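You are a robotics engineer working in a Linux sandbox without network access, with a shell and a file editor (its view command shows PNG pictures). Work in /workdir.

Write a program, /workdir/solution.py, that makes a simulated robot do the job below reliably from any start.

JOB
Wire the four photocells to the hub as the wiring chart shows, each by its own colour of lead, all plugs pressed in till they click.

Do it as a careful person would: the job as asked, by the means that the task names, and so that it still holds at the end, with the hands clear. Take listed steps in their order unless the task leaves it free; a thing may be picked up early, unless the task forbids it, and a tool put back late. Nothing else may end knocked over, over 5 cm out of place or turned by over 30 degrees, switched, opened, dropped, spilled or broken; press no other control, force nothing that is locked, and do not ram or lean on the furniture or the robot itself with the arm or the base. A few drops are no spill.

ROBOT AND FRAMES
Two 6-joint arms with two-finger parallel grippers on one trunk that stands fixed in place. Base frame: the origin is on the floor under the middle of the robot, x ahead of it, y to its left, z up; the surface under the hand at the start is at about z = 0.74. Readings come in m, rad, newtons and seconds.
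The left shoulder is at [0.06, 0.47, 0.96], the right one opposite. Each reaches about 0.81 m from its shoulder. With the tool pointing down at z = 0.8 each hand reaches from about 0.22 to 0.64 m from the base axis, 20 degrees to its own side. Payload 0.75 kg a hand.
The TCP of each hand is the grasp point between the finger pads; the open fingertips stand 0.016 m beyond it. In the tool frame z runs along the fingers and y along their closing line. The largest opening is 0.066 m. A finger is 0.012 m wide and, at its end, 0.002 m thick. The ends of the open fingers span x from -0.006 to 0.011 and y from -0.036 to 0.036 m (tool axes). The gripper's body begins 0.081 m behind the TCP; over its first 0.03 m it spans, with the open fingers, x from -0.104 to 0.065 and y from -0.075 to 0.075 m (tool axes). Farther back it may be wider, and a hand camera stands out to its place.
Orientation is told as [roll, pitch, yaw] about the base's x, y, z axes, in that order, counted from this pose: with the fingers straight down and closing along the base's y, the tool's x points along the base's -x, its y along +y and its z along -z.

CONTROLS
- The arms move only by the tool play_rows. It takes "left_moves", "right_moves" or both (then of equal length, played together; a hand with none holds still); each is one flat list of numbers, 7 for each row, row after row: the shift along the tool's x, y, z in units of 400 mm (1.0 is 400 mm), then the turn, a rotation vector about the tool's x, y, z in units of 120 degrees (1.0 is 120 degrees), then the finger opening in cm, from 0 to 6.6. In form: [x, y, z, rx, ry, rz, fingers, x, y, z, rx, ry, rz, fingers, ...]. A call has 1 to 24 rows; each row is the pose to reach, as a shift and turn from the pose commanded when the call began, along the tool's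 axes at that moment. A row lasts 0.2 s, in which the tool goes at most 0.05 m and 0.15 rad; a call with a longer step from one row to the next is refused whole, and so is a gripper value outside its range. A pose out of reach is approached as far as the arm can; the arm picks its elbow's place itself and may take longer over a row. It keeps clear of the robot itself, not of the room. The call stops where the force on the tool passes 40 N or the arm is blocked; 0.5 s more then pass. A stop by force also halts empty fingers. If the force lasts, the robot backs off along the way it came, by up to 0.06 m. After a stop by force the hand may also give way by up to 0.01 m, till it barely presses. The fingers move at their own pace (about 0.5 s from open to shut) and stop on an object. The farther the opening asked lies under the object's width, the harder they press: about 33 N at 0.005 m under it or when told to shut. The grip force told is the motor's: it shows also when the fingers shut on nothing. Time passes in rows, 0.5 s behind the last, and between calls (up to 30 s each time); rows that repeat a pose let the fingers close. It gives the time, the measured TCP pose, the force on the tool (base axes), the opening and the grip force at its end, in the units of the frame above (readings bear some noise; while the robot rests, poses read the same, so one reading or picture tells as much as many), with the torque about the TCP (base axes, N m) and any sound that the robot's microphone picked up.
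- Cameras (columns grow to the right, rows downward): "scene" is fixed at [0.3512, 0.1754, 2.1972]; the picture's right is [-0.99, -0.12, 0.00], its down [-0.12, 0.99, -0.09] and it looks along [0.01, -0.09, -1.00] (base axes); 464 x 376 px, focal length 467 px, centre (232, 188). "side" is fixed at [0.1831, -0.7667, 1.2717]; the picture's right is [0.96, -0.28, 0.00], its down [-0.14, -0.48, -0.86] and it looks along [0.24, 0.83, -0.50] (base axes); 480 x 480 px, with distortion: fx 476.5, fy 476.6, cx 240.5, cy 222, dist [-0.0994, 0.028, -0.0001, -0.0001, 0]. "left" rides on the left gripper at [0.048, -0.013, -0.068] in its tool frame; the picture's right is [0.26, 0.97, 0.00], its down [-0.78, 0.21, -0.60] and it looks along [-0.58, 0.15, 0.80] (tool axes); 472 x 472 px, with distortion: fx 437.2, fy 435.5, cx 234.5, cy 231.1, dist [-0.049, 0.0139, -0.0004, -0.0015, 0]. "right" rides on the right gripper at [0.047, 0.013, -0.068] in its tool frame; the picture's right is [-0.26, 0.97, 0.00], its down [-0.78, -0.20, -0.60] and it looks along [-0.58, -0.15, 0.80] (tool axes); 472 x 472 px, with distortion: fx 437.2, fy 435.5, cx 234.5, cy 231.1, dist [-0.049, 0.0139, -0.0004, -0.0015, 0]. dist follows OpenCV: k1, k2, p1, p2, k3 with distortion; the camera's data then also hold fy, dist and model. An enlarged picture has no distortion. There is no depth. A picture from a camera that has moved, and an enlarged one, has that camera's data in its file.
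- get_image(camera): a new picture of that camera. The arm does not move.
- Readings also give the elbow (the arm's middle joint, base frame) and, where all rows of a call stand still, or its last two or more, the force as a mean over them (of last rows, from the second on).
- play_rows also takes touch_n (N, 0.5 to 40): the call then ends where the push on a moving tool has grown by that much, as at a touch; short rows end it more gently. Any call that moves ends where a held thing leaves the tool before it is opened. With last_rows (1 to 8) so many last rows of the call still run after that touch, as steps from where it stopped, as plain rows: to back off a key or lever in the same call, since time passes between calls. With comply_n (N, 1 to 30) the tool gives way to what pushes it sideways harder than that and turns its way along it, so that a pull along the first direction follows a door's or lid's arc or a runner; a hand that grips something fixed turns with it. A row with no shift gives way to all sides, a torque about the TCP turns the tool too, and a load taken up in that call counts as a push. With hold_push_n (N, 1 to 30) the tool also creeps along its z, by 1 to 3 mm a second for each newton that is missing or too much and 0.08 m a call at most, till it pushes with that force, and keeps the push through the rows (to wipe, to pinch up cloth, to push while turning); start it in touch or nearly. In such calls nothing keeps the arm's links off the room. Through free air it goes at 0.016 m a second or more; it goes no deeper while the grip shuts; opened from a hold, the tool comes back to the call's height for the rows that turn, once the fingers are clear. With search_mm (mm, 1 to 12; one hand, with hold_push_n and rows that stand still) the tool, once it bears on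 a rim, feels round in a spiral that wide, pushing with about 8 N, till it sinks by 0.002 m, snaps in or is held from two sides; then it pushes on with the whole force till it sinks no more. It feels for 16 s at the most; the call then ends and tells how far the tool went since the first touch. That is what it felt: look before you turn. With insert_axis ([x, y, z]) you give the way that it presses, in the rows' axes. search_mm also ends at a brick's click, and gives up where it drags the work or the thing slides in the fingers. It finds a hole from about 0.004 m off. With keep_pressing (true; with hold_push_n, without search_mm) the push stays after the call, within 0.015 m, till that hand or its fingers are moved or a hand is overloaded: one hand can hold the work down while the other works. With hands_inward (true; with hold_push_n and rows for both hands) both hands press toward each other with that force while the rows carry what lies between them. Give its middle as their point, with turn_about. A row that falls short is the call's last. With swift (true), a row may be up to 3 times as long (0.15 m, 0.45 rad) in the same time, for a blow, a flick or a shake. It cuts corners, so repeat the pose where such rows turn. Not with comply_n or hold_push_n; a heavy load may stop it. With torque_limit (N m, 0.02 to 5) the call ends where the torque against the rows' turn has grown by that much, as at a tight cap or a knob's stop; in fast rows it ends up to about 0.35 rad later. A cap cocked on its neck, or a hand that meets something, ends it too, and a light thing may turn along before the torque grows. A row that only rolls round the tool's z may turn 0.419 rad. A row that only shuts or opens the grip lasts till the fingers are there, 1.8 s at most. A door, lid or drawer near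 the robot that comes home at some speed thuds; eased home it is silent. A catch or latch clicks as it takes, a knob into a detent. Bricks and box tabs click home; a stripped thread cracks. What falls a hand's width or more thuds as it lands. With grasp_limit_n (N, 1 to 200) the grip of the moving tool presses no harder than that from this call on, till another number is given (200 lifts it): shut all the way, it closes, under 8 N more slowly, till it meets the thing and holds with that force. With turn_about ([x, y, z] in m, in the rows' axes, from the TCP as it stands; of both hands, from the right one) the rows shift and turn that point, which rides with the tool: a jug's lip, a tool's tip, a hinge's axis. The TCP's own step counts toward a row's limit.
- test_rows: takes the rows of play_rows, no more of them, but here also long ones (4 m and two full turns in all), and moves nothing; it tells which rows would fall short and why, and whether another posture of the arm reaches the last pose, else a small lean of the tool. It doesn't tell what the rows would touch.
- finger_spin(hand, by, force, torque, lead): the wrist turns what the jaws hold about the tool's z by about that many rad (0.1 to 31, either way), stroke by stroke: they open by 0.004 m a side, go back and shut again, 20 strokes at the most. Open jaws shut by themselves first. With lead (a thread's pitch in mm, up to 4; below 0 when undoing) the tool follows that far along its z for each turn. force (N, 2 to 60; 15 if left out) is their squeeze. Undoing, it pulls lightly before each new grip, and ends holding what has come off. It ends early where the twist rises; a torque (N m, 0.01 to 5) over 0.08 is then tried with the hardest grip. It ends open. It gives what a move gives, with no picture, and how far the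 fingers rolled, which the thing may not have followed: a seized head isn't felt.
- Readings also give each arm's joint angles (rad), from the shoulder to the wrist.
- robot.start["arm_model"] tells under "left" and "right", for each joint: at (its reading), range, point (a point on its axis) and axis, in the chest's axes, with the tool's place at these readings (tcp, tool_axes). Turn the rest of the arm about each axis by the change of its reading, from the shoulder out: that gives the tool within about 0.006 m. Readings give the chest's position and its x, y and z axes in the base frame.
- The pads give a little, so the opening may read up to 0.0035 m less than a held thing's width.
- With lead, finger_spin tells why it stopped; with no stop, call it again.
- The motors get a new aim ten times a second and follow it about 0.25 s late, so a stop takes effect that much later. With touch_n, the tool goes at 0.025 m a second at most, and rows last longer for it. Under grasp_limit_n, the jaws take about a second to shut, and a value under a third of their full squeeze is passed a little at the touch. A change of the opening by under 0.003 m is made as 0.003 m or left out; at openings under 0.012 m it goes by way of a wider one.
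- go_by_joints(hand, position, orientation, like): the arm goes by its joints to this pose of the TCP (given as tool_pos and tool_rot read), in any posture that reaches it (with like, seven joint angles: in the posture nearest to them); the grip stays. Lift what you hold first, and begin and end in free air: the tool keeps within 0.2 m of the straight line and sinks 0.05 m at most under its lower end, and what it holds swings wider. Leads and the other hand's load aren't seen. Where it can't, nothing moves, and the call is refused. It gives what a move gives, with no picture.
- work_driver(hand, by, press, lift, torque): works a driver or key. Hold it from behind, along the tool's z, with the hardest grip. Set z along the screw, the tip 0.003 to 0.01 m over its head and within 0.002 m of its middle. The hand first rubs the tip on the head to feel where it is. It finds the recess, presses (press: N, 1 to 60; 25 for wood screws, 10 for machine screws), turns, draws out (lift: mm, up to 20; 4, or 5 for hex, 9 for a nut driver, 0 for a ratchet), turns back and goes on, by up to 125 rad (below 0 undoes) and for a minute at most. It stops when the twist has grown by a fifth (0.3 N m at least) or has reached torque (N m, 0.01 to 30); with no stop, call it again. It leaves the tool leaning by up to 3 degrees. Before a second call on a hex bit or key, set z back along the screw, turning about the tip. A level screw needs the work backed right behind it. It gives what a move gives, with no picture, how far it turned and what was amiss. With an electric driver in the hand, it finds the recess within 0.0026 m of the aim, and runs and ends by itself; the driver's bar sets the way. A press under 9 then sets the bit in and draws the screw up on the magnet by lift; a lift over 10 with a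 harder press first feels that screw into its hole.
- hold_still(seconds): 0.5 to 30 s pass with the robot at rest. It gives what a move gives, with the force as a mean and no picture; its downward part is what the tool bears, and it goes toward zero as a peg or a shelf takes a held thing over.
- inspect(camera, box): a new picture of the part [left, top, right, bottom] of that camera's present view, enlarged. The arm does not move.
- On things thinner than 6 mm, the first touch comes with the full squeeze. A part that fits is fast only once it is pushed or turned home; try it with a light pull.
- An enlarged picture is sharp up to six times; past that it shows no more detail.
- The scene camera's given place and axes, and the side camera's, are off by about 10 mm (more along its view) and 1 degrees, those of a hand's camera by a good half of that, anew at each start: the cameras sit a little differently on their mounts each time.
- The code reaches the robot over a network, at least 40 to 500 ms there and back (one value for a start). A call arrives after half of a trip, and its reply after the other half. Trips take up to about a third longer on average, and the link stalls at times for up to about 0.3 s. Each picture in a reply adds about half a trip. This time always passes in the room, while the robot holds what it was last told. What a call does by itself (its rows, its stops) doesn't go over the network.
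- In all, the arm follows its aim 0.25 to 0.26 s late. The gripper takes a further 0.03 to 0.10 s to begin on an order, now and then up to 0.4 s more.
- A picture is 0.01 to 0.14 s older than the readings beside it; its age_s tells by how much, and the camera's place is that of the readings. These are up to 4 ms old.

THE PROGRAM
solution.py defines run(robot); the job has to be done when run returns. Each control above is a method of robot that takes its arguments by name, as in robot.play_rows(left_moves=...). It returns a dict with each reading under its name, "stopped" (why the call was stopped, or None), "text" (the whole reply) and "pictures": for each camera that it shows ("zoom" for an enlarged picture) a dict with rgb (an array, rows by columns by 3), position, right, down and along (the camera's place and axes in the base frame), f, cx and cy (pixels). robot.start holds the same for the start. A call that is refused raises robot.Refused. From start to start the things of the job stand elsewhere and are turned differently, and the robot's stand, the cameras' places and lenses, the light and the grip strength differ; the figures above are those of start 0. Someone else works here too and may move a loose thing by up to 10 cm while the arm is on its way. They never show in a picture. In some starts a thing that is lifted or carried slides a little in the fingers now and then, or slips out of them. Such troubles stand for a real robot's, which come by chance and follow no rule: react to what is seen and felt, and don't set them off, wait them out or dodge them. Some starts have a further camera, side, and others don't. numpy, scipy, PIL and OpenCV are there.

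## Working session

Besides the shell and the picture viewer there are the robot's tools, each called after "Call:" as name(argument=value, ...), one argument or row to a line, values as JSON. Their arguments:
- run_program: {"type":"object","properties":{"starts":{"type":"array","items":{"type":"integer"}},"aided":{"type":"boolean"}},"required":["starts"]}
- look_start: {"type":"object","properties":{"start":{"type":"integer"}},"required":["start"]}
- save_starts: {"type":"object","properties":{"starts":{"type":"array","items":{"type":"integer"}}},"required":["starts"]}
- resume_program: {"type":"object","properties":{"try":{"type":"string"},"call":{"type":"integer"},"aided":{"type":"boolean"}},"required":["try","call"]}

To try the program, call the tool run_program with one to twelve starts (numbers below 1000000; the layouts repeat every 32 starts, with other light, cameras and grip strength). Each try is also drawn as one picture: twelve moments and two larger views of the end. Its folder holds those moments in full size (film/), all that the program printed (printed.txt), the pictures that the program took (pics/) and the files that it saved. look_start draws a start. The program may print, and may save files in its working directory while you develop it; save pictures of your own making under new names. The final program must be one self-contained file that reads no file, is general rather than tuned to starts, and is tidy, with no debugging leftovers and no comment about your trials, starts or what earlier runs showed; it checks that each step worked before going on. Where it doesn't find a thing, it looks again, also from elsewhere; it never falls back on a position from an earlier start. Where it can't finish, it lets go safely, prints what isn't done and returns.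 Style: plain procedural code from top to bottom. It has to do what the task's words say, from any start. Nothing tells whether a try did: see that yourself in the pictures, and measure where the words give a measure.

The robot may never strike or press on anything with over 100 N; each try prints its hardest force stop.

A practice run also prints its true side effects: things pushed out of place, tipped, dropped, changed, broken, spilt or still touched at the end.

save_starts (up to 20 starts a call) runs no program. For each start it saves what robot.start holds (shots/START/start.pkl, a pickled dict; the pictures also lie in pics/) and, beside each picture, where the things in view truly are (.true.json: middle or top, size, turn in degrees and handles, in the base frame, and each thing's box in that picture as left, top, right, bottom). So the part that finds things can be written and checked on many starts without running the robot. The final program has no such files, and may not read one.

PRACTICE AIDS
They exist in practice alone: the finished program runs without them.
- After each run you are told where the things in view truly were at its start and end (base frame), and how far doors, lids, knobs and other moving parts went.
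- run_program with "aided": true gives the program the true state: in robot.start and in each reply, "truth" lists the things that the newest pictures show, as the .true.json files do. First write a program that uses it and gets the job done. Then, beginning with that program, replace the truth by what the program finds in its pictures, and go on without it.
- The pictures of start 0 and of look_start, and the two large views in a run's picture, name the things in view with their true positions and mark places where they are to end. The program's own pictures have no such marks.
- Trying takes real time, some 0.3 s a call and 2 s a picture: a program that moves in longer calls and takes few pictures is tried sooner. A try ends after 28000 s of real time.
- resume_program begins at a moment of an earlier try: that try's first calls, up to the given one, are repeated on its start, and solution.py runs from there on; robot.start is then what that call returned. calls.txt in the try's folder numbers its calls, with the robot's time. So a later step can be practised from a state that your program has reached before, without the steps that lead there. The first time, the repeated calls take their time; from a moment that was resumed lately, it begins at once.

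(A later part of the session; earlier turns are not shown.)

```bash
cd /workdir && cat src/70_steps.py
```

```text
# ---------------------------------------------------------------- taking hold of leads

ABOVE_CORDS = 1.06  # a cord that is plugged in at both ends can't be lifted higher
SHEDDING = [(0.12, 0, 0), (-0.06, 0, 1.2), (0.04, 0.09, 0.3), (0.04, -0.09, 0.3)]  # ahead, left, dip


def rise(hand, z):
    """Go straight up to a height. Over the rig the hand feels its way, and shakes off a cord that holds it back."""
    def goal():
        return shifted(tool(hand), (z - tool(hand)[2, 3]) * UP)

    if tool(hand)[2, 3] > z - 0.03:
        return
    if not (known.seated and over_rig(hand)):
        move(hand, goal())
    elif not feel_toward(hand, goal()):
        camera, heading = known.mount[hand][:3, 3], np.arctan2(*tool(hand)[1::-1, 2])
        slack = apply(tool(hand), camera) - 0.03 * UP
        for ahead, left, dip in SHEDDING:
            R = aim(heading, dip)
            T = pose(R, slack + about_z(heading) @ [ahead, left, 0] - R @ camera)
            if ease(hand, T, known.opening[hand], known.seated) > 0:
                move_by(hand, (slack - apply(tool(hand), camera)) * UP, 0.01)
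                feel_toward(hand, T)
                z = max(z, tool(hand)[2, 3] + 0.08)
                if feel_toward(hand, goal()):
                    return
        raise Trouble(f"a cord holds the {hand} hand back")


def backed_off(T, back, up=0.0):
    return shifted(T, up * UP - back * T[:3, 2])


def park(hand):
    rise(hand, ABOVE_CORDS if over_rig(hand) else 0.98)
    known.opening[hand] = OPEN
    move(hand, park_pose(hand))


def let_go(hand, opening=0.03):
    """Open the fingers and draw them off the lead: back, or straight up where they are low among the cords."""
    known.grip[hand] = None
    set_fingers(hand, opening)
    if over_rig(hand) and tool(hand)[2, 3] < 0.93:
        rise(hand, ABOVE_CORDS)
    else:
        move(hand, backed_off(tool(hand), 0.07), 0.02)


def check_grip(hand):
    """Make sure that a hand still has what it took."""
    log("grip", hand, known.grip[hand], 1e3 * width(hand), known.last[hand + "_grip_force"])  #D
    if known.grip[hand] and width(hand) < EMPTY:
        known.grip[hand] = None
        raise Trouble(f"the {hand} hand has lost the lead")
    if known.grip[hand] == "plug" and width(hand) < 0.009:
        known.grip[hand] = "cord"
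        raise Trouble(f"the {hand} hand holds the cord instead of the plug")


def note_grip(hand, thing, grip):
    """Note how a hand has shut on a plug or cord, which the fingers bring to the middle between them."""
    seen = inverse(tool(hand)) @ thing
    known.grip[hand] = grip
    known.held[hand] = frame_along(seen[:3, 2] * [1, 0, 1], seen[:3, 3] * [1, 0, 1])
    check_grip(hand)


def close_on(hand, thing, grip):
    set_fingers(hand, 0)
    note_grip(hand, thing, grip)


def places_to_hold(view, colour):
    """(grip, frame, how good) for the places at which a lead that lies in a view could be held."""
    plugs = [T for T in lying_plugs(view, colour) if clearance(T[None, :3, 3]) > 0.01]
    cords = [T for T in lying_cords(view, colour) if clearance(T[None, :3, 3]) > 0.004]
    necks = [neck_of(view, colour, plug, cords) for plug in plugs]
    places = [("plug", T, 1) for T in plugs] + [("neck", T, 1) for T in necks if T is not None]
    for T in cords[::3]:
        from_end = min([np.linalg.norm(T[:3, 3] - plug[:3, 3]) for plug in plugs], default=0.1)
        places += [("cord", frame_along(s * T[:3, 2], T[:3, 3]), -4 * from_end) for s in (1, -1)]
    return places


def ways_to_pick(view, colour, wanted):
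    """The ways to take a lead in a view off the table; wanted tells what each (hand, grip) is worth."""
    ways = []
    for grip, place, merit in places_to_hold(view, colour):
        for hand in SIDE:
            for lean in LEANS[grip] if (hand, grip) in wanted else []:
                grasp = lying_grasp(place, grip, lean)
                room = min(ease(hand, grasp, 0.026, known.seated), -strain(hand, shifted(grasp, 0.1 * UP)) / 0.2)
                if room > 0.1:
                    rating = min(room, 0.6) + merit + wanted[hand, grip] - abs(lean - LEANS[grip][0])
                    ways.append(SimpleNamespace(rating=rating, hand=hand, grip=grip, place=place, grasp=grasp))
                if room > 0.6:
                    break
    return ways


def table_views():
    return [scene_view(np.array([0.4, y, TABLE_Z]), 0.55) for y in (0.42, 0, -0.42)]


def find_lead(colour, wanted):
    """The best way to pick up a lead, or None. The scene camera looks first, then the hands' cameras."""
    def fresh_ways(view):
        return [way for way in ways_to_pick(view, colour, wanted) if 2 > sum(
            np.linalg.norm(way.grasp[:3, 3] - place) < 0.03 for place in known.tried[colour])]

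    ways = [way for view in table_views() for way in fresh_ways(view)]
    for hand in SIDE:
        if not ways:
            for x, y in ((0.36, 0.55), (0.22, 0.55), (0.22, 0.3), (0.36, 0.3), (0.24, 0.06)):
                move(hand, pose(aim(-0.3 * SIDE[hand], 1.85), [x, y * SIDE[hand], 1.0]))
                ways += fresh_ways(hand_view(hand))
            park(hand)
    return max(ways, key=lambda way: way.rating, default=None)


def pick_up(colour, way, wanted):
    """Take a lead off the table, after a close look at it."""
    hand, planned = way.hand, way
    known.tried[colour].append(way.grasp[:3, 3])
    log("pick", hand, way.grip, way.place[:3, 3], way.place[:3, 2], way.rating)  #D
    above = shifted(way.grasp, 0.04 * way.place[:3, 2] * (way.grip != "plug") + 0.09 * UP)
    move(hand, shifted(above, 0.1 * UP))
    move(hand, above)
    ways = ways_to_pick(hand_view(hand), colour, {key: worth for key, worth in wanted.items() if key[0] == hand})
    if not ways:
        raise Trouble(f"the {colour} lead is no longer where it was")
    way = max(ways, key=lambda w: w.rating - 5 * np.linalg.norm(w.place[:3, 2:] - planned.place[:3, 2:]))
    log("pick", hand, way.grip, way.place[:3, 3], way.place[:3, 2], way.rating)  #D
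    known.opening[hand] = 0.028 if way.grip == "plug" else 0.022
    move(hand, shifted(way.grasp, 0.07 * UP))
    settle(hand, shifted(way.grasp, 0.016 * UP), 0.002, 3)
    for depth in (0, 0.002):
        move(hand, shifted(way.grasp, -depth * UP), 0.005)
        log("pick error", tool(hand)[:3, 3] - way.grasp[:3, 3], known.last[hand + "_ft_force"])  #D
    close_on(hand, way.place, way.grip)
    move_by(hand, 0.06 * UP, 0.015)
    snap(hand, tag="picked")  #D
    rise(hand, 0.96)
    check_grip(hand)


def room_to_take(hand, plug, heading, holding):
    """How well a hand can take a plug that hangs under the other hand at a pose (as ease tells)."""
    grasp = hanging_grasp(plug, heading, "plug")
    return min(hands_gap({hand: grasp, other(hand): holding}) / 0.025,
               *[ease(hand, backed_off(grasp, back), OPEN, known.seated) for back in (0, 0.1)])


def wait_for_plug(hand, plug, reach, holding):
    """Put an empty hand where it sees all within reach of an expected plug. Returns its heading."""
    known.opening[hand] = OPEN
    heading, _ = best_heading(hand, lambda h: room_to_take(hand, plug, h, holding))
    rise(hand, 0.95)
    move(hand, shifted(hanging_grasp(plug, heading, "plug"), 0.02 * UP - (0.06 + reach) * about_z(heading)[:, 0]))
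    return heading


def still_plug(hand, colour, guess, reach, within):
    """Watch the plug that hangs within reach of a guess till it is still. Returns its pose, or None."""
    seen = []
    for look in range(14):
        rest(0.6)
        check_grip(other(hand))
        plug = hanging_plug(hand_view(hand), colour, guess, reach)
        if plug is not None:
            seen.append(plug)
        if len(seen) > 1 and np.linalg.norm(seen[-1][:3, 3] - seen[-2][:3, 3]) < within:
            return seen[-1]
        if look > 2 * len(seen) + 1:
            break
    return None


def take_hanging(hand, colour, plug, heading, grip):
    """Close in on a hanging plug, looking again on the way, and take it or its neck."""
    holding = tool(other(hand))
    if grip == "plug" and room_to_take(hand, plug, heading, holding) < 0.2:
        heading = wait_for_plug(hand, plug, 0.04, holding)
        log("new heading", np.degrees(heading), room_to_take(hand, plug, heading, holding))  #D
    forward = about_z(heading)[:, 0]
    known.opening[hand] = 0.046
    for back in (0.05, 0.025, 0.025):
        facing = plug if grip == "plug" else frame_along(-UP, plug[:3, 3])
        settle(hand, shifted(hanging_grasp(facing, heading, "plug"), -back * forward), 0.003, 2)
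        before, plug = plug, still_plug(hand, colour, plug, 0.035, 0.0025)
        if plug is None:
            raise Trouble(f"the hanging {colour} plug is out of sight")
        if back < 0.03 and np.linalg.norm(plug[:3, 3] - before[:3, 3]) < 0.005:
            break
    log("drop", known.grip[other(hand)], tool(other(hand))[:3, 3] - plug[:3, 3])  #D
    grasp = hanging_grasp(plug if grip == "plug" else neck_over(plug), heading, grip)
    if ease(hand, grasp, 0.046, known.seated) < -0.4 or hands_gap({hand: grasp, other(hand): holding}) < 0.012:
        raise Trouble(f"the {colour} plug hangs out of reach")
    if grip == "neck":  # a bent cord may run well to one side
        known.opening[hand] = OPEN
        move(hand, shifted(grasp, -0.03 * forward))
    for deeper in (0, 0.014, -0.012) if grip == "neck" else (0,):
        settle(hand, shifted(grasp, deeper * forward), 0.0015, 3)
        snap(hand, tag="to close")  #D
        log("gap", hands_gap({name: tool(name) for name in SIDE}))  #D
        opening = known.opening[hand]
        set_fingers(hand, 0)
        if width(hand) > EMPTY:
            break
        set_fingers(hand, opening)
    else:
        raise Trouble(f"the {hand} hand misses the hanging {colour} lead")
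    note_grip(hand, plug, grip)


def take_far_end(hand, colour, grip):
    """The other hand lifts the lead till its far plug hangs free, and this hand takes that end."""
    holder, expected = other(hand), frame_along(-UP, HANDOVER)
    drops = [0.31, 0.22, 0.38] if known.grip[holder] == "cord" else [0.365, 0.29, 0.2]
    rise(holder, 0.96)
    if known.seated and over_rig(holder):  # the lead may lie under others
        move(holder, carrying_pose(holder, np.minimum(tool(holder)[:3, 3], [0.4, 1, 2])))
        rise(holder, 1.28)
    carry(holder, carrying_pose(holder, np.array([0.33, tool(holder)[1, 3], HANDOVER[2] + drops[0]])))
    heading = wait_for_plug(hand, expected, 0.075, tool(holder))
    for drop in drops:
        carry(holder, carrying_pose(holder, HANDOVER + [-0.02, 0.03 * SIDE[holder], drop]))
        plug = still_plug(hand, colour, expected, 0.085, 0.006)
        if plug is not None:
            if known.grip[holder] == "neck" and tool(holder)[2, 3] - plug[2, 3] < 0.29:
                known.grip[holder] = "cord"
            take_hanging(hand, colour, plug, heading, grip)
            return
    raise Trouble(f"no {colour} plug hangs in view")


def turn_to_offer(hand, plug, heading):
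    """How the other hand is to turn so that the plug under it is upright and this hand has room to take it."""
    now, upright = tool(other(hand)), turn_of(swing(plug[:3, 2], -UP))

    def rate(R):
        holding = pose(R @ now[:3, :3], now[:3, 3])
        turned = holding @ inverse(now) @ plug
        room = min(0.6, ease(other(hand), holding, 0, known.seated), room_to_take(hand, turned, heading, holding))
        return room - 0.7 * max(0.15, angle_between(turned[:3, 2], -UP)) - 0.1 * np.linalg.norm(turn_of(R))

    return max((about_z(yaw) @ turn(share * upright) for yaw in np.arange(-3, 4) * 0.2 for share in (0, 0.5, 1)),
               key=rate)


def take_near_end(hand, colour, socket):
    """Take the plug that hangs under the other hand, of a lead whose far end already sits in a socket.

    The cord is held out toward the robot, so that it leads away from both hands; after a trouble, more to one side.
    """
    holder, toward = other(hand), [0.2, 0.1 * SIDE[hand] * known.troubles, 0]
    place = socket_place(socket) * [1, 1, 0] + 0.18 * unit((toward - socket_place(socket)) * [1, 1, 0]) + HANDOVER[2] * UP
    neck = max(NECK, np.linalg.norm(known.held[holder][:3, 3]) - 0.015)
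    expected, holding = frame_along(-UP, place), carrying_pose(holder, place + neck * UP)
    heading = wait_for_plug(hand, expected, 0.05, holding)
    rise(holder, 1.0)
    move(holder, carrying_pose(holder, (socket_place(socket) + place) * [0.5, 0.5, 0] + 1.1 * UP))
    carry(holder, holding)
    for turns_left in (2, 1, 0):
        plug = still_plug(hand, colour, shifted(expected, 0.015 * UP), 0.075, 0.004)
        if plug is None:
            known.grip[holder] = "cord"
            raise Trouble(f"no {colour} plug hangs in view")
        R = turn_to_offer(hand, plug, heading)
        log("offer", np.degrees(heading), np.degrees(turn_of(R)).round(), room_to_take(hand, plug, heading, tool(holder)))  #D
        if not turns_left or np.allclose(R, np.eye(3)):
            break
        carry(holder, pose(R @ tool(holder)[:3, :3], tool(holder)[:3, 3]))
    take_hanging(hand, colour, plug, heading, "plug")


def put_below(hand):
    """Of two hands that hold a lead, bring this one below the other.

    They face each other all the way, so that the cord can't catch behind a gripper.
    """
    apart = tool(hand)[:3, 3] - tool(other(hand))[:3, 3]
    if apart[2] > 0:
        half = min(0.14, 0.45 * np.linalg.norm(apart))
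        middle = HANDOVER + (0.375 - half) * UP
        for angle in np.radians([45, 90, 135, 160]):
            out = half * np.array([0, SIDE[hand] * np.sin(angle), np.cos(angle)])
            glide({hand: carrying_pose(hand, middle + out), other(hand): carrying_pose(other(hand), middle - out)})
            TAG[0] = "swap"; scene_view(middle, 0.5); TAG[0] = ""  #D


def place_to_lay(hand, socket, pickers):
    """Where to lay the plug of a lead whose other end sits in a socket, so that one of the pickers can take it."""
    def rate(plug):
        laying = min(ease(hand, shifted(laying_pose(hand, plug), z * UP), 0.03, known.seated) for z in (0, 0.12))
        picking = max(ease(picker, lying_grasp(plug, "plug", LEANS["plug"][0]), 0.028, known.seated) for picker in pickers)
        away = plug[:3, 3] - socket_place(socket)
        return 3 * min(0.3, laying) + np.clip(picking, 0, 0.6) + 0.1 * plug[:3, 2] @ unit(away) - np.linalg.norm(away)

    span = np.arange(-0.24, 0.25, 0.04)
    spots = socket_place(socket) * [1, 1, 0] + grid(span, span, [LYING_Z])
    return max((frame_along(direction, spot) for spot in spots for direction in level_directions(8)
                if clearance(spot[None]) > 0.035 and np.linalg.norm(spot - socket_place(socket)) < 0.29), key=rate)


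def laying_pose(hand, plug):
    """The tool pose in which the end that a hand holds is just above a lying plug's pose."""
    grip = known.grip[hand]
    place = plug if grip == "plug" else shifted(plug, -NECK * plug[:3, 2])
    return shifted(lying_grasp(place, grip, LEANS[grip][0]), 0.012 * UP)


def lay_down(hand, socket=None, pickers=SIDE):
    """Lay a lead on the table: beside the rig if its other end sits in a socket, else on the hand's own side."""
    rise(hand, 0.98)
    if socket is None:
        plug = frame_along([-1, 0, 0], [0.3, 0.4 * SIDE[hand], LYING_Z])
        carry(hand, carrying_pose(hand, np.array([0.47, 0.4 * SIDE[hand], TABLE_Z + 0.42])))
    else:
        plug = place_to_lay(hand, socket, pickers)
        move(hand, shifted(laying_pose(hand, plug), 0.17 * UP), 0.02)
    log("lay", plug[:3, 3], plug[:3, 2])  #D
    for shift in (0.04 * plug[:3, 2] + 0.07 * UP, 0):  # the plug is drawn along, so that it comes to lie straight
        move(hand, shifted(laying_pose(hand, plug), shift), 0.02)
    known.grip[hand] = None
    set_fingers(hand, 0.03)
    park(hand)


def unplug(hand, colour, socket):
    """Pull a plug out of its socket again."""
    plugged = [name for name in known.seated if name != socket]
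    plug = frame_along(-UP, socket_place(socket) + PLUG_FACE * UP)
    grasp = hanging_grasp(plug, plug_in_heading(hand, socket, USUAL_HOLD, plugged)[0], "plug")
    known.opening[hand] = 0.026
    move(hand, backed_off(grasp, 0.05, 0.1))
    move(hand, backed_off(grasp, 0.04))
    move(hand, backed_off(grasp, 0.01), 0.01)
    settle(hand, grasp)
    close_on(hand, plug, "plug")
    known.grip[hand], pops = None, known.sounds["pop"]
    bear_on(hand, known.held[hand][:3, 3], -np.arange(8, 35, 2), lambda _: known.sounds["pop"] > pops)
    if known.sounds["pop"] == pops:
        raise Trouble(f"the {colour} plug does not come out of {socket}")
    known.grip[hand] = "plug"
    del known.seated[socket]
    move_by(hand, 0.03 * UP, 0.01)
```

```bash
cd /workdir && cat src/75_plugging.py src/80_job.py
```

```text
# ---------------------------------------------------------------- plugging in

IN_HOLE = 0.0033  # a pin that stands on a socket's rim gets less deep than this
OFFSETS = 0.001 * np.array([(0, 0), (0, 0), (2.2, 0), (-2.2, 0), (0, 2.2), (0, -2.2), (4, 1), (-4, -1)])


def pin_depth(hand, socket):
    return socket_place(socket)[2] - apply(tool(hand) @ known.held[hand], PLUG_TIP * UP)[2]


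def pin_in_hole(hand, socket):
    miss = apply(tool(hand) @ known.held[hand], PLUG_TIP * UP) - socket_place(socket)
    log("no click", 1e3 * miss)  #D
    return pin_depth(hand, socket) > IN_HOLE and np.hypot(*miss[:2]) < 0.005


def press(hand, point, forces, hopeless):
    """Press down ever harder till there is a click or it is hopeless(force). Tells whether it clicked."""
    clicks = known.sounds["snap"]

    def done(force):
        log("  press", force, (1e3 * (apply(tool(hand), point) - first)).round(1), known.last[hand + "_ft_force"], known.last.get("heard"))  #D
        return known.sounds["snap"] > clicks or hopeless(force)

    first = apply(tool(hand), point)  #D
    bear_on(hand, point, forces, done)
    return known.sounds["snap"] > clicks


def press_by_boot(hand, socket):
    """Press a plug that is part way in by its boot, where the fingers can't slide down it. Tells if it clicked."""
    corner, before = FINGERTIPS[1], tool(hand)
    plug, R = before @ known.held[hand], before[:3, :3]
    boot = socket_place(socket) + (PLUG_TIP + PLUG_FACE + 0.002 - pin_depth(hand, socket)) * UP
    goal = pose(R, boot + 0.005 * unit(R[:, 2] * [1, 1, 0]) - R @ corner)
    known.grip[hand] = None
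    set_fingers(hand, 0.02)
    move(hand, shifted(goal, 0.003 * UP), 0.01)
    settle(hand, goal, 0.001)
    set_fingers(hand, 0)
    log("boot", 1e3 * width(hand))  #D
    snap(hand, tag="boot")  #D
    if width(hand) > 0.003 and press(hand, corner, np.arange(8, 33, 4),
                                     lambda _: apply(tool(hand), corner)[2] < boot[2] - 0.012):
        return True
    set_fingers(hand, 0.024)
    settle(hand, before)
    close_on(hand, plug, "plug")
    return False


def clear_socket(hand, colour, socket, heading):
    """Draw the pin out of a socket, and with it brush off any cord that lies there."""
    bear_on(hand, known.held[hand][:3, 3], -np.arange(4, 29, 4), lambda _: pin_depth(hand, socket) < 0)
    place = socket_place(socket)
    move(hand, upright_pose(known.held[hand], place + 0.022 * UP, heading), 0.01)
    check_grip(hand)
    held = held_plug(hand, colour)
    for out in 0.018 * level_directions(6):
        stroke = [upright_pose(held, place + step, heading)
                  for step in (0.0027 * UP, out + 0.0027 * UP, out - 0.006 * UP, out + 0.01 * UP, 0.01 * UP)]
        if ease(hand, stroke[2], 0.012, known.seated) > 0:
            settle(hand, stroke[0], 0.0008)
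            look(hand, place, socket)  #D
            for T in stroke[1:]:
                move(hand, T, 0.008)


def try_socket(hand, colour, socket, heading, offset):
    """Lower the held plug onto a socket, offset (ahead, left) from its middle, and press. Tells if it clicked."""
    place = socket_place(socket) + about_z(heading)[:, :2] @ offset
    move(hand, upright_pose(known.held[hand], place + 0.022 * UP, heading), 0.015)
    check_grip(hand)
    held = held_plug(hand, colour)
    if ease(hand, upright_pose(held, place - 0.01 * UP, heading), 0.012, known.seated) < -0.3:
        raise Trouble(f"the {colour} plug has turned in the fingers")
    tip = apply(held, PLUG_TIP * UP)
    move(hand, upright_pose(held, place + 0.011 * UP, heading))
    settle(hand, upright_pose(held, place + 0.005 * UP, heading), 0.001, 4)
    log("tip error", 1e3 * (apply(tool(hand), tip) - place))  #D
    look(hand, place, socket)  #D
    clicks = known.sounds["snap"]
    for height in (0.001, -0.003):
        move(hand, upright_pose(held, place + height * UP, heading), 0.002)
        log("tip error", 1e3 * (apply(tool(hand), tip) - place), known.last[hand + "_ft_force"])  #D
    if known.sounds["snap"] > clicks or press(hand, tip, (4, 8, 11, 14, 17, 20, 20), lambda force: (
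            force > 7 and not IN_HOLE < pin_depth(hand, socket) < 0.013)):
        return True
    check_grip(hand)
    held_plug(hand, colour, free=False)
    return False


def plug_in(hand, colour, socket):
    """Press the held plug into a socket till it clicks; the other hand follows if it holds the lead too."""
    held, place, helper = known.held[hand], socket_place(socket), other(hand)
    heading, rating = plug_in_heading(hand, socket, held, known.seated)
    log("plug in", hand, socket, np.degrees(heading), rating)  #D
    rise(hand, 0.95)
    for tip, lean in ((place * [1, 1, 0] + (PLATE_Z + 0.17) * UP, 0.7), (place + 0.022 * UP, 0.6)):
        goals = {hand: upright_pose(held, tip, heading)}
        if known.grip[helper]:
            goals[helper] = escort_pose(helper, goals[hand], lean)
        glide(goals, 0.025)
    misses = jams = 0
    while not try_socket(hand, colour, socket, heading, OFFSETS[misses]):
        if not pin_in_hole(hand, socket):
            misses += 1
            move_by(hand, 0.012 * UP, 0.005)
        elif jams and press_by_boot(hand, socket):
            break
        else:
            jams += 1
            clear_socket(hand, colour, socket, heading)
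        if misses == len(OFFSETS) or jams == 4:
            known.failures[hand, socket] += 1
            raise Trouble(f"the {colour} plug does not go into {socket}")
    known.seated[socket] = colour
    log("CLICK", socket, OFFSETS[misses], jams)  #D
    let_go(hand, 0.024)


# ---------------------------------------------------------------- the job

ROUNDS = 4  # how often the work on one lead is begun at the most


def fitness(hand, sockets, plugged):
    """How well a hand reaches all these sockets, one after the other; less well where it has failed before."""
    return min(plug_in_heading(hand, socket, USUAL_HOLD, [*plugged, *sockets[:k]])[1]
               * 0.4 ** known.failures[hand, socket] for k, socket in enumerate(sockets))


def holds_well(hand, colour, socket):
    """Whether a hand holds its plug so that it can press it into a socket."""
    held = held_plug(hand, colour)
    reach = max(np.cross(FINGERTIPS - held[:3, 3], held[:3, 2])[:, 1])
    rating = plug_in_heading(hand, socket, held, known.seated)[1]
    log("hold", reach, rating)  #D
    return rating > 0.1 and reach > 0.003


def first_end_step(colour, socket, able):
    """With both ends free: one hand that is able is to hold a plug, and the other the neck of the other plug."""
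    holders = [hand for hand in SIDE if known.grip[hand]]
    plugger = next((hand for hand in able if known.grip[hand] == "plug"), None)
    if plugger and known.grip[other(plugger)] == "neck":
        put_below(plugger)
        if holds_well(plugger, colour, socket):
            plug_in(plugger, colour, socket)
        else:
            let_go(plugger)
    elif len(holders) == 2:
        loser = other(plugger) if plugger else max(SIDE, key=lambda hand: (known.grip[hand] != "neck", hand in able))
        put_below(loser)
        let_go(loser)
    elif holders:
        free = other(holders[0])
        take_far_end(free, colour, "plug" if free in able and not plugger else "neck")
    else:
        wanted = {(hand, grip): 0.4 * (other(hand) in able) for hand in SIDE for grip in ("neck", "cord")}
        wanted.update({(hand, "plug"): 0.3 for hand in able})
        way = find_lead(colour, wanted)
        if way is None:
            raise Trouble(f"the {colour} lead is nowhere to be picked up")
        pick_up(colour, way, wanted)


def second_end_step(colour, filled, socket, able):
    """With one end in its socket: a hand that is able is to hold the other plug."""
    holders = [hand for hand in SIDE if known.grip[hand]]
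    plugger = next((hand for hand in able if known.grip[hand] == "plug"), None)
    if plugger and holds_well(plugger, colour, socket):
        if known.grip[other(plugger)]:
            let_go(other(plugger))
            park(other(plugger))
        plug_in(plugger, colour, socket)
    elif len(holders) == 2:
        let_go(next((hand for hand in able if known.grip[hand] != "neck"), able[0]))
    elif holders and other(holders[0]) in able and known.grip[holders[0]] == "neck" and known.troubles < 2:
        take_near_end(other(holders[0]), colour, filled)
    elif holders:
        lay_down(holders[0], filled, able)
    else:
        wanted = {(hand, "plug"): 0.5 for hand in able}
        wanted.update({(other(hand), "neck"): 0 for hand in able if known.troubles < 2})
        way = find_lead(colour, wanted)
        if way is None:
            unplug(max(SIDE, key=lambda hand: fitness(hand, [filled], known.seated.keys() - {filled})), colour, filled)
        else:
            pick_up(colour, way, wanted)


def recover():
    """After a trouble: see what the hands still hold, and clear the empty ones away."""
    rest()
    for hand in SIDE:
        with suppress(Trouble):
            check_grip(hand)
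    for hand in SIDE:
        if not known.grip[hand] and np.linalg.norm(tool(hand)[:3, 3] - park_pose(hand)[:3, 3]) > 0.05:
            let_go(hand)
            park(hand)


def wire(colour, sockets):
    """Join two sockets with the lead of one colour, a step at a time as things stand."""
    known.troubles = 0
    for _ in range(24):
        empty = [socket for socket in sockets if socket not in known.seated]
        if not empty:
            return
        rated = {hand: fitness(hand, empty, known.seated) for hand in SIDE}
        able = [hand for hand in sorted(SIDE, key=rated.get, reverse=True)
                if rated[hand] >= min(0.35, max(rated.values()))]
        log("STEP", colour, able, known.grip, empty)  #D
        try:
            if len(empty) == 2:
                first_end_step(colour, empty[0], able)
            else:
                second_end_step(colour, sockets[empty[0] == sockets[0]], empty[0], able)
        except Trouble as trouble:
            log("TROUBLE", trouble)  #D
            shot("trouble", 0.8)  #D
            known.troubles += 1
            if known.troubles == 4:
                raise
            recover()
    raise Trouble(f"no end to the work on the {colour} lead")


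def clear_hands(sockets=()):
    """Put down the lead for these sockets if a hand still holds it, and park the hands."""
    filled = next((socket for socket in sockets if socket in known.seated), None)
    with suppress(Trouble):
        recover()
        holders = sorted((hand for hand in SIDE if known.grip[hand]), key=lambda hand: tool(hand)[2, 3])
        for hand in holders[:-1]:
            let_go(hand)
            park(hand)
        for hand in holders[-1:]:
            lay_down(hand, filled)
    for hand in SIDE:
        with suppress(Trouble):
            if known.grip[hand]:
                let_go(hand)
            park(hand)


def check_seated():
    """Look whether every plug that has clicked still stands in its socket; one that doesn't is to be done again."""
    if any(over_rig(hand) for hand in SIDE):
        return
    view = scene_view(apply(known.rig, [0.05, 0, 0]), 0.45)
    body = grid([-0.004, 0, 0.004], [-0.004, 0, 0.004], [0.016, 0.022, 0.028])
    for socket, colour in list(known.seated.items()):
        if nearest(colour_share(view, colour), project(view, socket_place(socket) + body)).mean() < 0.08:
            log("PULLED", socket)  #D
            del known.seated[socket]


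def outlook(colour, wiring, plugged):
    """How well the hands reach the sockets of this lead and then, in their best order, those of the rest."""
    empty = [socket for socket in wiring[colour] if socket not in plugged]
    rating, plugged = max(fitness(hand, empty, plugged) for hand in SIDE), {*plugged, *empty}
    later = [outlook(name, wiring, plugged) for name in COLOURS if not plugged >= set(wiring[name])]
    return min(0.6, rating) + max(later, default=0)


def next_lead(colours, wiring):
    """Which of these leads to wire next.

    What counts most is to leave room for the others. After that the inner photocells come first, since cords
    later crowd them, and then the lead that lies nearest to the rig.
    """
    def merit(colour):
        distance = min([clearance_from_rig(place[None, :3, 3]) for view in views
                        for _, place, _ in places_to_hold(view, colour)], default=0.3)
        return outlook(colour, wiring, known.seated) - 0.6 * abs(SOCKETS[wiring[colour][0]][1]) - 0.1 * distance

    views = table_views()
    return max(colours, key=merit)


def run(robot):
    begin(robot)
    try:
        survey()
        wiring = read_chart()
    except Trouble as trouble:
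        clear_hands()
        print(f"Nothing is wired: {trouble}.")
        return
    show_calibration(); save_state("state0.pkl")  #D
    rounds = Counter()
    while True:
        check_seated()
        unwired = [colour for colour in COLOURS if not known.seated.keys() >= set(wiring[colour])]
        fewest = min([rounds[colour] for colour in unwired], default=ROUNDS)
        if fewest == ROUNDS:
            break
        colour = next_lead([colour for colour in unwired if rounds[colour] // 2 == fewest // 2], wiring)
        rounds[colour] += 1
        try:
            wire(colour, wiring[colour])
        except Trouble as trouble:
            print(f"The {colour} lead is put down again: {trouble}.")
        clear_hands(wiring[colour])
    for colour in unwired:
        print(f"Not done: the {colour} lead from {wiring[colour][0]} to {wiring[colour][1]}.")
    if not unwired:
        log("ALL DONE")  #D
        print("All four photocells are wired; each plug clicked home.")
```

```bash
cd /workdir && cat src/30_pictures.py src/40_fingers.py src/45_cameras.py src/60_survey.py
```

```text
# ---------------------------------------------------------------- pictures

def as_view(picture, balance=1.0):
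    """A picture as a white-balanced pinhole view."""
    rgb, f = picture["rgb"], picture["f"]
    centre = np.array([picture["cx"], picture["cy"]]) - 0.5
    if picture.get("dist") is not None:
        lens = np.array([[f, 0, centre[0]], [0, picture.get("fy", f), centre[1]], [0, 0, 1]])
        ideal = np.array([[f, 0, centre[0]], [0, f, centre[1]], [0, 0, 1]])
        maps = cv2.initUndistortRectifyMap(lens, np.array(picture["dist"], float), None, ideal,
                                           rgb.shape[1::-1], cv2.CV_32FC1)
        rgb = cv2.remap(rgb, *maps, cv2.INTER_CUBIC, borderMode=cv2.BORDER_REPLICATE)
    axes = np.column_stack([picture["right"], picture["down"], picture["along"]])
    return {"rgb": (rgb * balance).astype(np.float32), "f": f, "centre": centre,
            "pose": pose(turn(turn_of(axes)), picture["position"])}


def grey_balance(rgb):
    """Channel gains that make the dull, mid-bright parts of a picture grey."""
    pixels = rgb.reshape(-1, 3)[::7] + 1.0
    top = pixels.max(1)
    dull = pixels[(top > 60) & (top < 245) & (pixels.min(1) > 0.62 * top)]
    if len(dull) < 100:
        return np.ones(3)
    return 1 / np.median(dull / dull.mean(1, keepdims=True), axis=0)


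def project(view, points):
    local = apply(inverse(view["pose"]), points)
    return view["centre"] + view["f"] * local[..., :2] / np.maximum(local[..., 2:], 1e-3)


def rays(view, pixels):
    flat = (np.asarray(pixels, float) - view["centre"]) / view["f"]
    return unit(np.concatenate([flat, np.ones_like(flat[..., :1])], -1)) @ view["pose"][:3, :3].T


def on_level(view, pixels, z):
    eye, d = view["pose"][:3, 3], rays(view, pixels)
    return eye + d * (z - eye[2]) / np.minimum(d[..., 2:], -1e-3)


def in_view(view, pixels, margin=2):
    size = np.array(view["rgb"].shape[1::-1])
    inside = np.all((pixels >= margin) & (pixels <= size - 1 - margin), axis=-1)
    return inside & ~nearest(view["hidden"], pixels) if "hidden" in view else inside


def nearest(image, pixels):
    at = np.clip(pixels + 0.5, 0, np.array(image.shape[1::-1]) - 1).astype(int)
    return image[at[..., 1], at[..., 0]]


def sample(image, pixels):
    """Bilinear values of a one-channel image at pixels (..., 2)."""
    return ndimage.map_coordinates(image, [pixels[..., 1], pixels[..., 0]], order=1, mode="nearest")


def channel(view, name):
    """How light, dark or strongly of one colour each pixel is."""
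    if name not in view:
        r, g, b = cv2.split(cv2.GaussianBlur(view["rgb"], (0, 0), 0.8))
        view.update(zip("rgb", 16 * np.sqrt(np.maximum([r, g, b], 0) + 4)))
        view["light"] = (r + g + b) / 3
        view["dark"] = -view["light"]
        view["top"] = np.maximum(r, np.maximum(g, b))
        view["red"] = r - g - np.abs(g - b)
        view["green"] = g - np.maximum(r, b)
        view["blue"] = np.minimum(b - r, 2.5 * (b - g))
        view["yellow"] = np.minimum(r, g) - b - 0.5 * np.abs(r - g)
        for colour in COLOURS:
            view[colour + " tint"] = 200 * view[colour] / (view["top"] + 25)
    return view[name]


def colour_mask(view, colour):
    return channel(view, colour) > 0.24 * (channel(view, "top") + 25)


# An outline is (points, tangents, channels): points on edges of a model, where
# the named channel is higher on the side to which tangent x line of sight points
# ("any" takes any change across the edge).

def segment(a, b, count, name):
    t = (np.arange(count)[:, None] + 0.5) / count
    a, b = np.asarray(a, float), np.asarray(b, float)
    return a + t * (b - a), np.tile(unit(b - a), (count, 1)), np.full(count, name, "U12")


def arc(centre, radius, angles, name, sense=1):
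    ring = np.column_stack([np.cos(angles), np.sin(angles), 0 * angles])
    return centre + radius * ring, sense * np.cross(UP, ring), np.full(len(angles), name, "U12")


def joined(parts):
    return tuple(np.concatenate(column) for column in zip(*parts))


def edge_pixels(view, T, points, tangents):
    """Pixels of outline points and the normals that point to the higher side."""
    pixels = project(view, apply(T, points))
    along = unit(project(view, apply(T, points + 1e-4 * tangents)) - pixels)
    return pixels, np.column_stack([along[:, 1], -along[:, 0]])


def find_edges(view, pixels, normals, names, reach):
    """Offset along each normal to the best rising edge within reach, and its strength."""
    steps = np.arange(-reach - 2, reach + 2.1, 0.5)
    lines = pixels[:, None] + steps[:, None] * normals[:, None]
    rise = np.zeros(lines.shape[:2])
    for name in set(names):
        slopes = [2 * ndimage.gaussian_filter1d(sample(channel(view, part), lines[names == name]), 2.0, order=1,
                                                mode="nearest") for part in ("rgb" if name == "any" else [name])]
        rise[names == name] = np.sqrt(np.mean(np.square(slopes), axis=0)) if name == "any" else slopes[0]
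    rise, steps = rise[:, 3:-3], steps[4:-4]
    before, middle, after = rise[:, :-2], rise[:, 1:-1], rise[:, 2:]
    peaks = np.where((middle >= before) & (middle > after), middle, 0)
    best = np.arange(len(pixels)), np.argmax(peaks * np.exp(-0.7 * (steps / reach) ** 2), axis=1)
    bend = np.minimum(before[best] - 2 * middle[best] + after[best], -1e-6)
    fine = np.clip(0.25 * (before[best] - after[best]) / bend, -0.5, 0.5)
    return steps[best[1]] + fine, peaks[best]


def fit_outline(view, outline_at, T, slack, reaches, prior=None):
    """Move the pose T till its outline lies on the picture's edges.

    slack is how far each of the six freedoms is expected to lie from prior.
    Returns the pose and the share of the outline in view that found its edge.
    """
    prior = T if prior is None else prior
    slack, share = np.asarray(slack, float), 0.0
    for reach in reaches:
        points, tangents, names = outline_at(T)
        pixels, normals = edge_pixels(view, T, points, tangents)
        seen = in_view(view, pixels, 3)
        if seen.sum() < 12:
            return T, 0.0
        points, pixels, normals, names = points[seen], pixels[seen], normals[seen], names[seen]
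        offsets, strength = find_edges(view, pixels, normals, names, reach)
        trust = np.clip((strength - 0.7) / 2.5, 0, 1)
        slopes = np.column_stack([
            ((project(view, apply(nudged(T, 1e-5 * e), points)) - pixels) * normals).sum(1) / 1e-5
            for e in np.eye(6)])
        away = inverse(prior) @ T
        away = np.r_[away[:3, 3], turn_of(away[:3, :3])]
        step = np.zeros(6)
        for scale in np.geomspace(reach, max(0.6, reach / 5), 6):
            weighted = slopes.T * trust / (1 + ((offsets - slopes @ step) / scale) ** 2) ** 2
            step = np.linalg.solve(weighted @ slopes + np.diag(slack ** -2.0),
                                   weighted @ offsets - away / slack ** 2)
        T = nudged(T, step)
        share = np.mean(trust * (np.abs(offsets - slopes @ step) < 1.5))
    return T, share


def best_shift(view, outline, T, shifts, gap, full=40):
    """Of the shifts of pose T, the one with most contrast across the outline, and that contrast."""
    points, tangents, names = outline
    _, normals = edge_pixels(view, T, points, tangents)
    pixels = project(view, apply(T, points) + shifts[:, None])
    score = np.zeros(len(shifts))
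    for name in set(names):
        at, across, image = pixels[:, names == name], gap * normals[names == name], channel(view, name)
        rise = nearest(image, at + across) - nearest(image, at - across)
        score += (np.tanh(rise / full) * in_view(view, at)).sum(1)
    return shifted(T, shifts[np.argmax(score)]), score.max() / len(points)


# ---------------------------------------------------------------- the fingers

def finger_outline(opening):
    """Edges of both fingertips in the tool frame, as the hand's camera sees them."""
    parts = []
    for s in (1, -1):
        near, far = np.array([0.008, s * opening / 2, 0.016]), np.array([-0.002, s * opening / 2, 0.016])
        outer = near + [0, s * 0.0016, 0]
        for a, b, count in [(outer + 0.03 * np.array([0.2, s * 0.446, -1]), outer, 12),
                            (near - [0.001, 0, 0], far + [0.001, 0, 0], 8),
                            (far, far + 0.035 * np.array([-0.351, s * 0.097, -1]), 12)]:
            parts.append(segment(*((a, b) if s > 0 else (b, a)), count, "dark"))
    return joined(parts)


def fit_mount(views, nominal, opening):
    """The camera's pose in the tool frame, from pictures of the open fingers, and the fit's share."""
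    view = dict(f=views[0]["f"], centre=views[0]["centre"], pose=nominal,
                rgb=np.mean([v["rgb"] for v in views], axis=0))
    outline, span = finger_outline(opening), np.arange(-0.018, 0.0181, 0.0015)
    T, _ = best_shift(view, outline, pose(), grid(span, span, span), 6)
    T, share = fit_outline(view, lambda _: outline, T, [0.02] * 3 + [0.012] * 3, (10, 6, 4, 3))
    return inverse(T) @ nominal, share


def hide_fingers(view, tool, opening):
    """Mark the pixels that the fingers cover."""
    hidden = np.zeros(view["rgb"].shape[:2], np.uint8)
    for s in (1, -1):
        corners = np.array([[0.008, 0, 0.016], [-0.002, 0, 0.016], [0.008, 0.0016, 0.016], [0.019, 0.003, -0.034],
                            [-0.0196, 0.0048, -0.034], [0.018, 0.024, -0.034], [-0.02, 0.06, -0.034]])
        pixels = project(view, apply(tool, (corners + [0, opening / 2, 0]) * [1, s, 1]))
        cv2.fillConvexPoly(hidden, cv2.convexHull(np.clip(pixels, -2e4, 2e4).astype(np.int32)), 1)
    view["hidden"] = cv2.dilate(hidden, np.ones((7, 7), np.uint8)) > 0


# ---------------------------------------------------------------- taking pictures

def take(camera, box=None):
    if box is None:
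        return known.robot.get_image(camera=camera)["pictures"][camera]
    return known.robot.inspect(camera=camera, box=[int(round(b)) for b in box])["pictures"]["zoom"]


def hand_view(hand):
    view = as_view(take(hand), known.balance[hand])
    view["pose"] = tool(hand) @ known.mount[hand]
    hide_fingers(view, tool(hand), width(hand))
    return view


def scene_view(around=None, span=None):
    """The scene camera's view; with around, enlarged so that it spans that many metres there."""
    box = None
    if around is not None:
        whole, size = known.scene, np.array(known.scene["rgb"].shape[1::-1])
        half = min(0.5 * span * whole["f"] / np.linalg.norm(around - whole["pose"][:3, 3]), size.min() / 2)
        middle = np.clip(project(whole, around), half, size - half)
        box = [*(middle - half), *(middle + half)]
    view = as_view(take("scene", box), known.balance["scene"])
    view["pose"] = known.scene_error @ view["pose"]
    return view


# ---------------------------------------------------------------- getting to know the bench

OPEN, EMPTY = 0.066, 0.0003  # the widest opening, and the most that fingers read when shut on nothing


def park_pose(hand):
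    return pose(aim(0, np.pi / 2), [0.27, 0.57 * SIDE[hand], 1.0])


def begin(robot):
    known.robot, known.last = robot, robot.start
    known.opening = {hand: OPEN for hand in SIDE}
    known.offsets = {hand: np.zeros(6) for hand in SIDE}
    known.wound = {hand: np.zeros(6) for hand in SIDE}
    known.balance = {name: grey_balance(picture["rgb"]) for name, picture in robot.start["pictures"].items()}
    known.finger_mount, known.sightings, known.calibration = {}, [], np.zeros(28)
    known.lens = {name: as_view(picture) for name, picture in robot.start["pictures"].items()}
    known.scene_error, known.chart, known.seated, known.sounds = pose(), None, {}, Counter()
    known.grip, known.held = {hand: None for hand in SIDE}, {}
    known.tried, known.failures = {colour: [] for colour in COLOURS}, Counter()


def find_mounts():
    """Park the hands, and find each hand's camera from how it sees the open fingers on the way."""
    views = {hand: [as_view(known.robot.start["pictures"][hand])] for hand in SIDE}
    nominal = {hand: inverse(read_tool(hand)) @ views[hand][0]["pose"] for hand in SIDE}
    for shift in ([0.1, 0, 0], [0.05, 0, -0.08], [0, 0, 0]):
        glide({hand: shifted(park_pose(hand), shift) for hand in SIDE})
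        for hand in SIDE:
            views[hand].append(as_view(take(hand)))
    for hand in SIDE:
        known.finger_mount[hand], share = fit_mount(views[hand], nominal[hand], width(hand))
        if share < 0.5:
            raise Trouble(f"the {hand} camera does not show its fingers")
    known.mount = dict(known.finger_mount)


def find_rig():
    """Find roughly where the rig stands, with the scene camera or else with a hand's."""
    middle = np.array([0.37, 0, PLATE_Z])
    for camera in ("scene", *SIDE):
        if camera == "scene":
            view = scene_view(middle + [0.05, 0, 0], 0.75)
        else:
            move(camera, pose(aim(-0.3 * SIDE[camera], 1.75), [0.26, 0.1 * SIDE[camera], 1.1]))
            view = hand_view(camera)
            move(camera, park_pose(camera))
        rig, share = rig_from_above(view, pose(p=middle), 0.25)
        log("rig", camera, rig[:3, 3], share)  #D
        if share > 0.3:
            known.rig = known.rig_guess = pose(about_z(turn_of(rig[:3, :3])[2]), [*rig[:2, 3], PLATE_Z])
            return
    raise Trouble("the rig is not in view")


def align_scene():
    """Correct the scene camera's pose by where it shows the rig."""
    view = scene_view(apply(known.rig, [0.05, 0, 0]), 0.45)
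    rig, _ = rig_from_above(view, known.rig, 0.07)
    rig, share = fit_outline(view, rig_outline_for(view), rig, [0.01, 0.01, 0.02, 0.01, 0.01, 0.05], (3, 2, 2))
    log("scene", rig[:3, 3] - known.rig[:3, 3], share)  #D
    if share > 0.4:
        known.scene_error = known.rig @ inverse(rig)
        known.scene["pose"] = known.scene_error @ known.scene["pose"]


def sight_rig(hand, wide=False):
    """Look at the rig with a hand's camera and improve the calibration. Tells whether it was seen."""
    view = hand_view(hand)
    T, share = rig_from_near(view, known.rig, wide)
    if share < 0.5:
        return False
    note_sighting(hand, view, T)
    calibrate()
    return True


def survey_rig(hand):
    """Look at the rig from several postures, which shows the errors of the arm's readings."""
    seen = 0
    for heading, dip, back, up in ((0.3, 1.57, 0.15, 0.22), (0.9, 1.57, 0.08, 0.19), (1.2, 0.9, 0.2, 0.15),
                                   (0.8, 1.1, 0.16, 0.15), (0.2, 0.9, 0.15, 0.14), (0.1, 1.2, 0.1, 0.2)):
        heading *= -SIDE[hand]
        T = pose(aim(heading, dip), apply(known.rig, [0.05, 0, up]) - about_z(heading) @ [back, 0, 0])
        glide({hand: T})
        rest()
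        seen += sight_rig(hand, wide=seen < 2)
    glide({hand: park_pose(hand)})
    if seen < 3:
        raise Trouble(f"the {hand} camera does not find the rig")


def survey():
    find_mounts()
    picture = take("scene")
    known.balance["scene"] = grey_balance(picture["rgb"])
    known.scene = as_view(picture, known.balance["scene"])
    find_rig()
    for hand in SIDE:
        survey_rig(hand)
    align_scene()


def read_chart():
    """Look at the chart till its whole wiring is read. Returns, for each colour, its photocell and port."""
    colours = {}
    for hand, sideways in [(hand, y) for y in (0, 0.12, -0.12, 0.24, -0.24) for hand in SIDE]:
        middle = apply(known.rig, [0.3, 0, 0]) if known.chart is None else apply(known.chart, [0.15, 0, 0])
        place = apply(known.rig, [-0.1, 0, 0.15]) + [0, 0.3 * (middle[1] - known.rig[1, 3]), 0]
        heading = np.arctan2(middle[1] + sideways - place[1], middle[0] - place[0])
        T = pose(aim(heading - 0.15 * SIDE[hand], 0.95), place)
        if ease(hand, T, OPEN) < 0:
            continue
        move(hand, T)
        view = hand_view(hand)
        chart, share = find_chart(view)
        move(hand, park_pose(hand))
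        if share > 0.6:
            known.chart = chart
            colours.update(drawn_colours(view, chart))
        if wiring_from(colours):
            return wiring_from(colours)
    raise Trouble("the chart can't be read")
```

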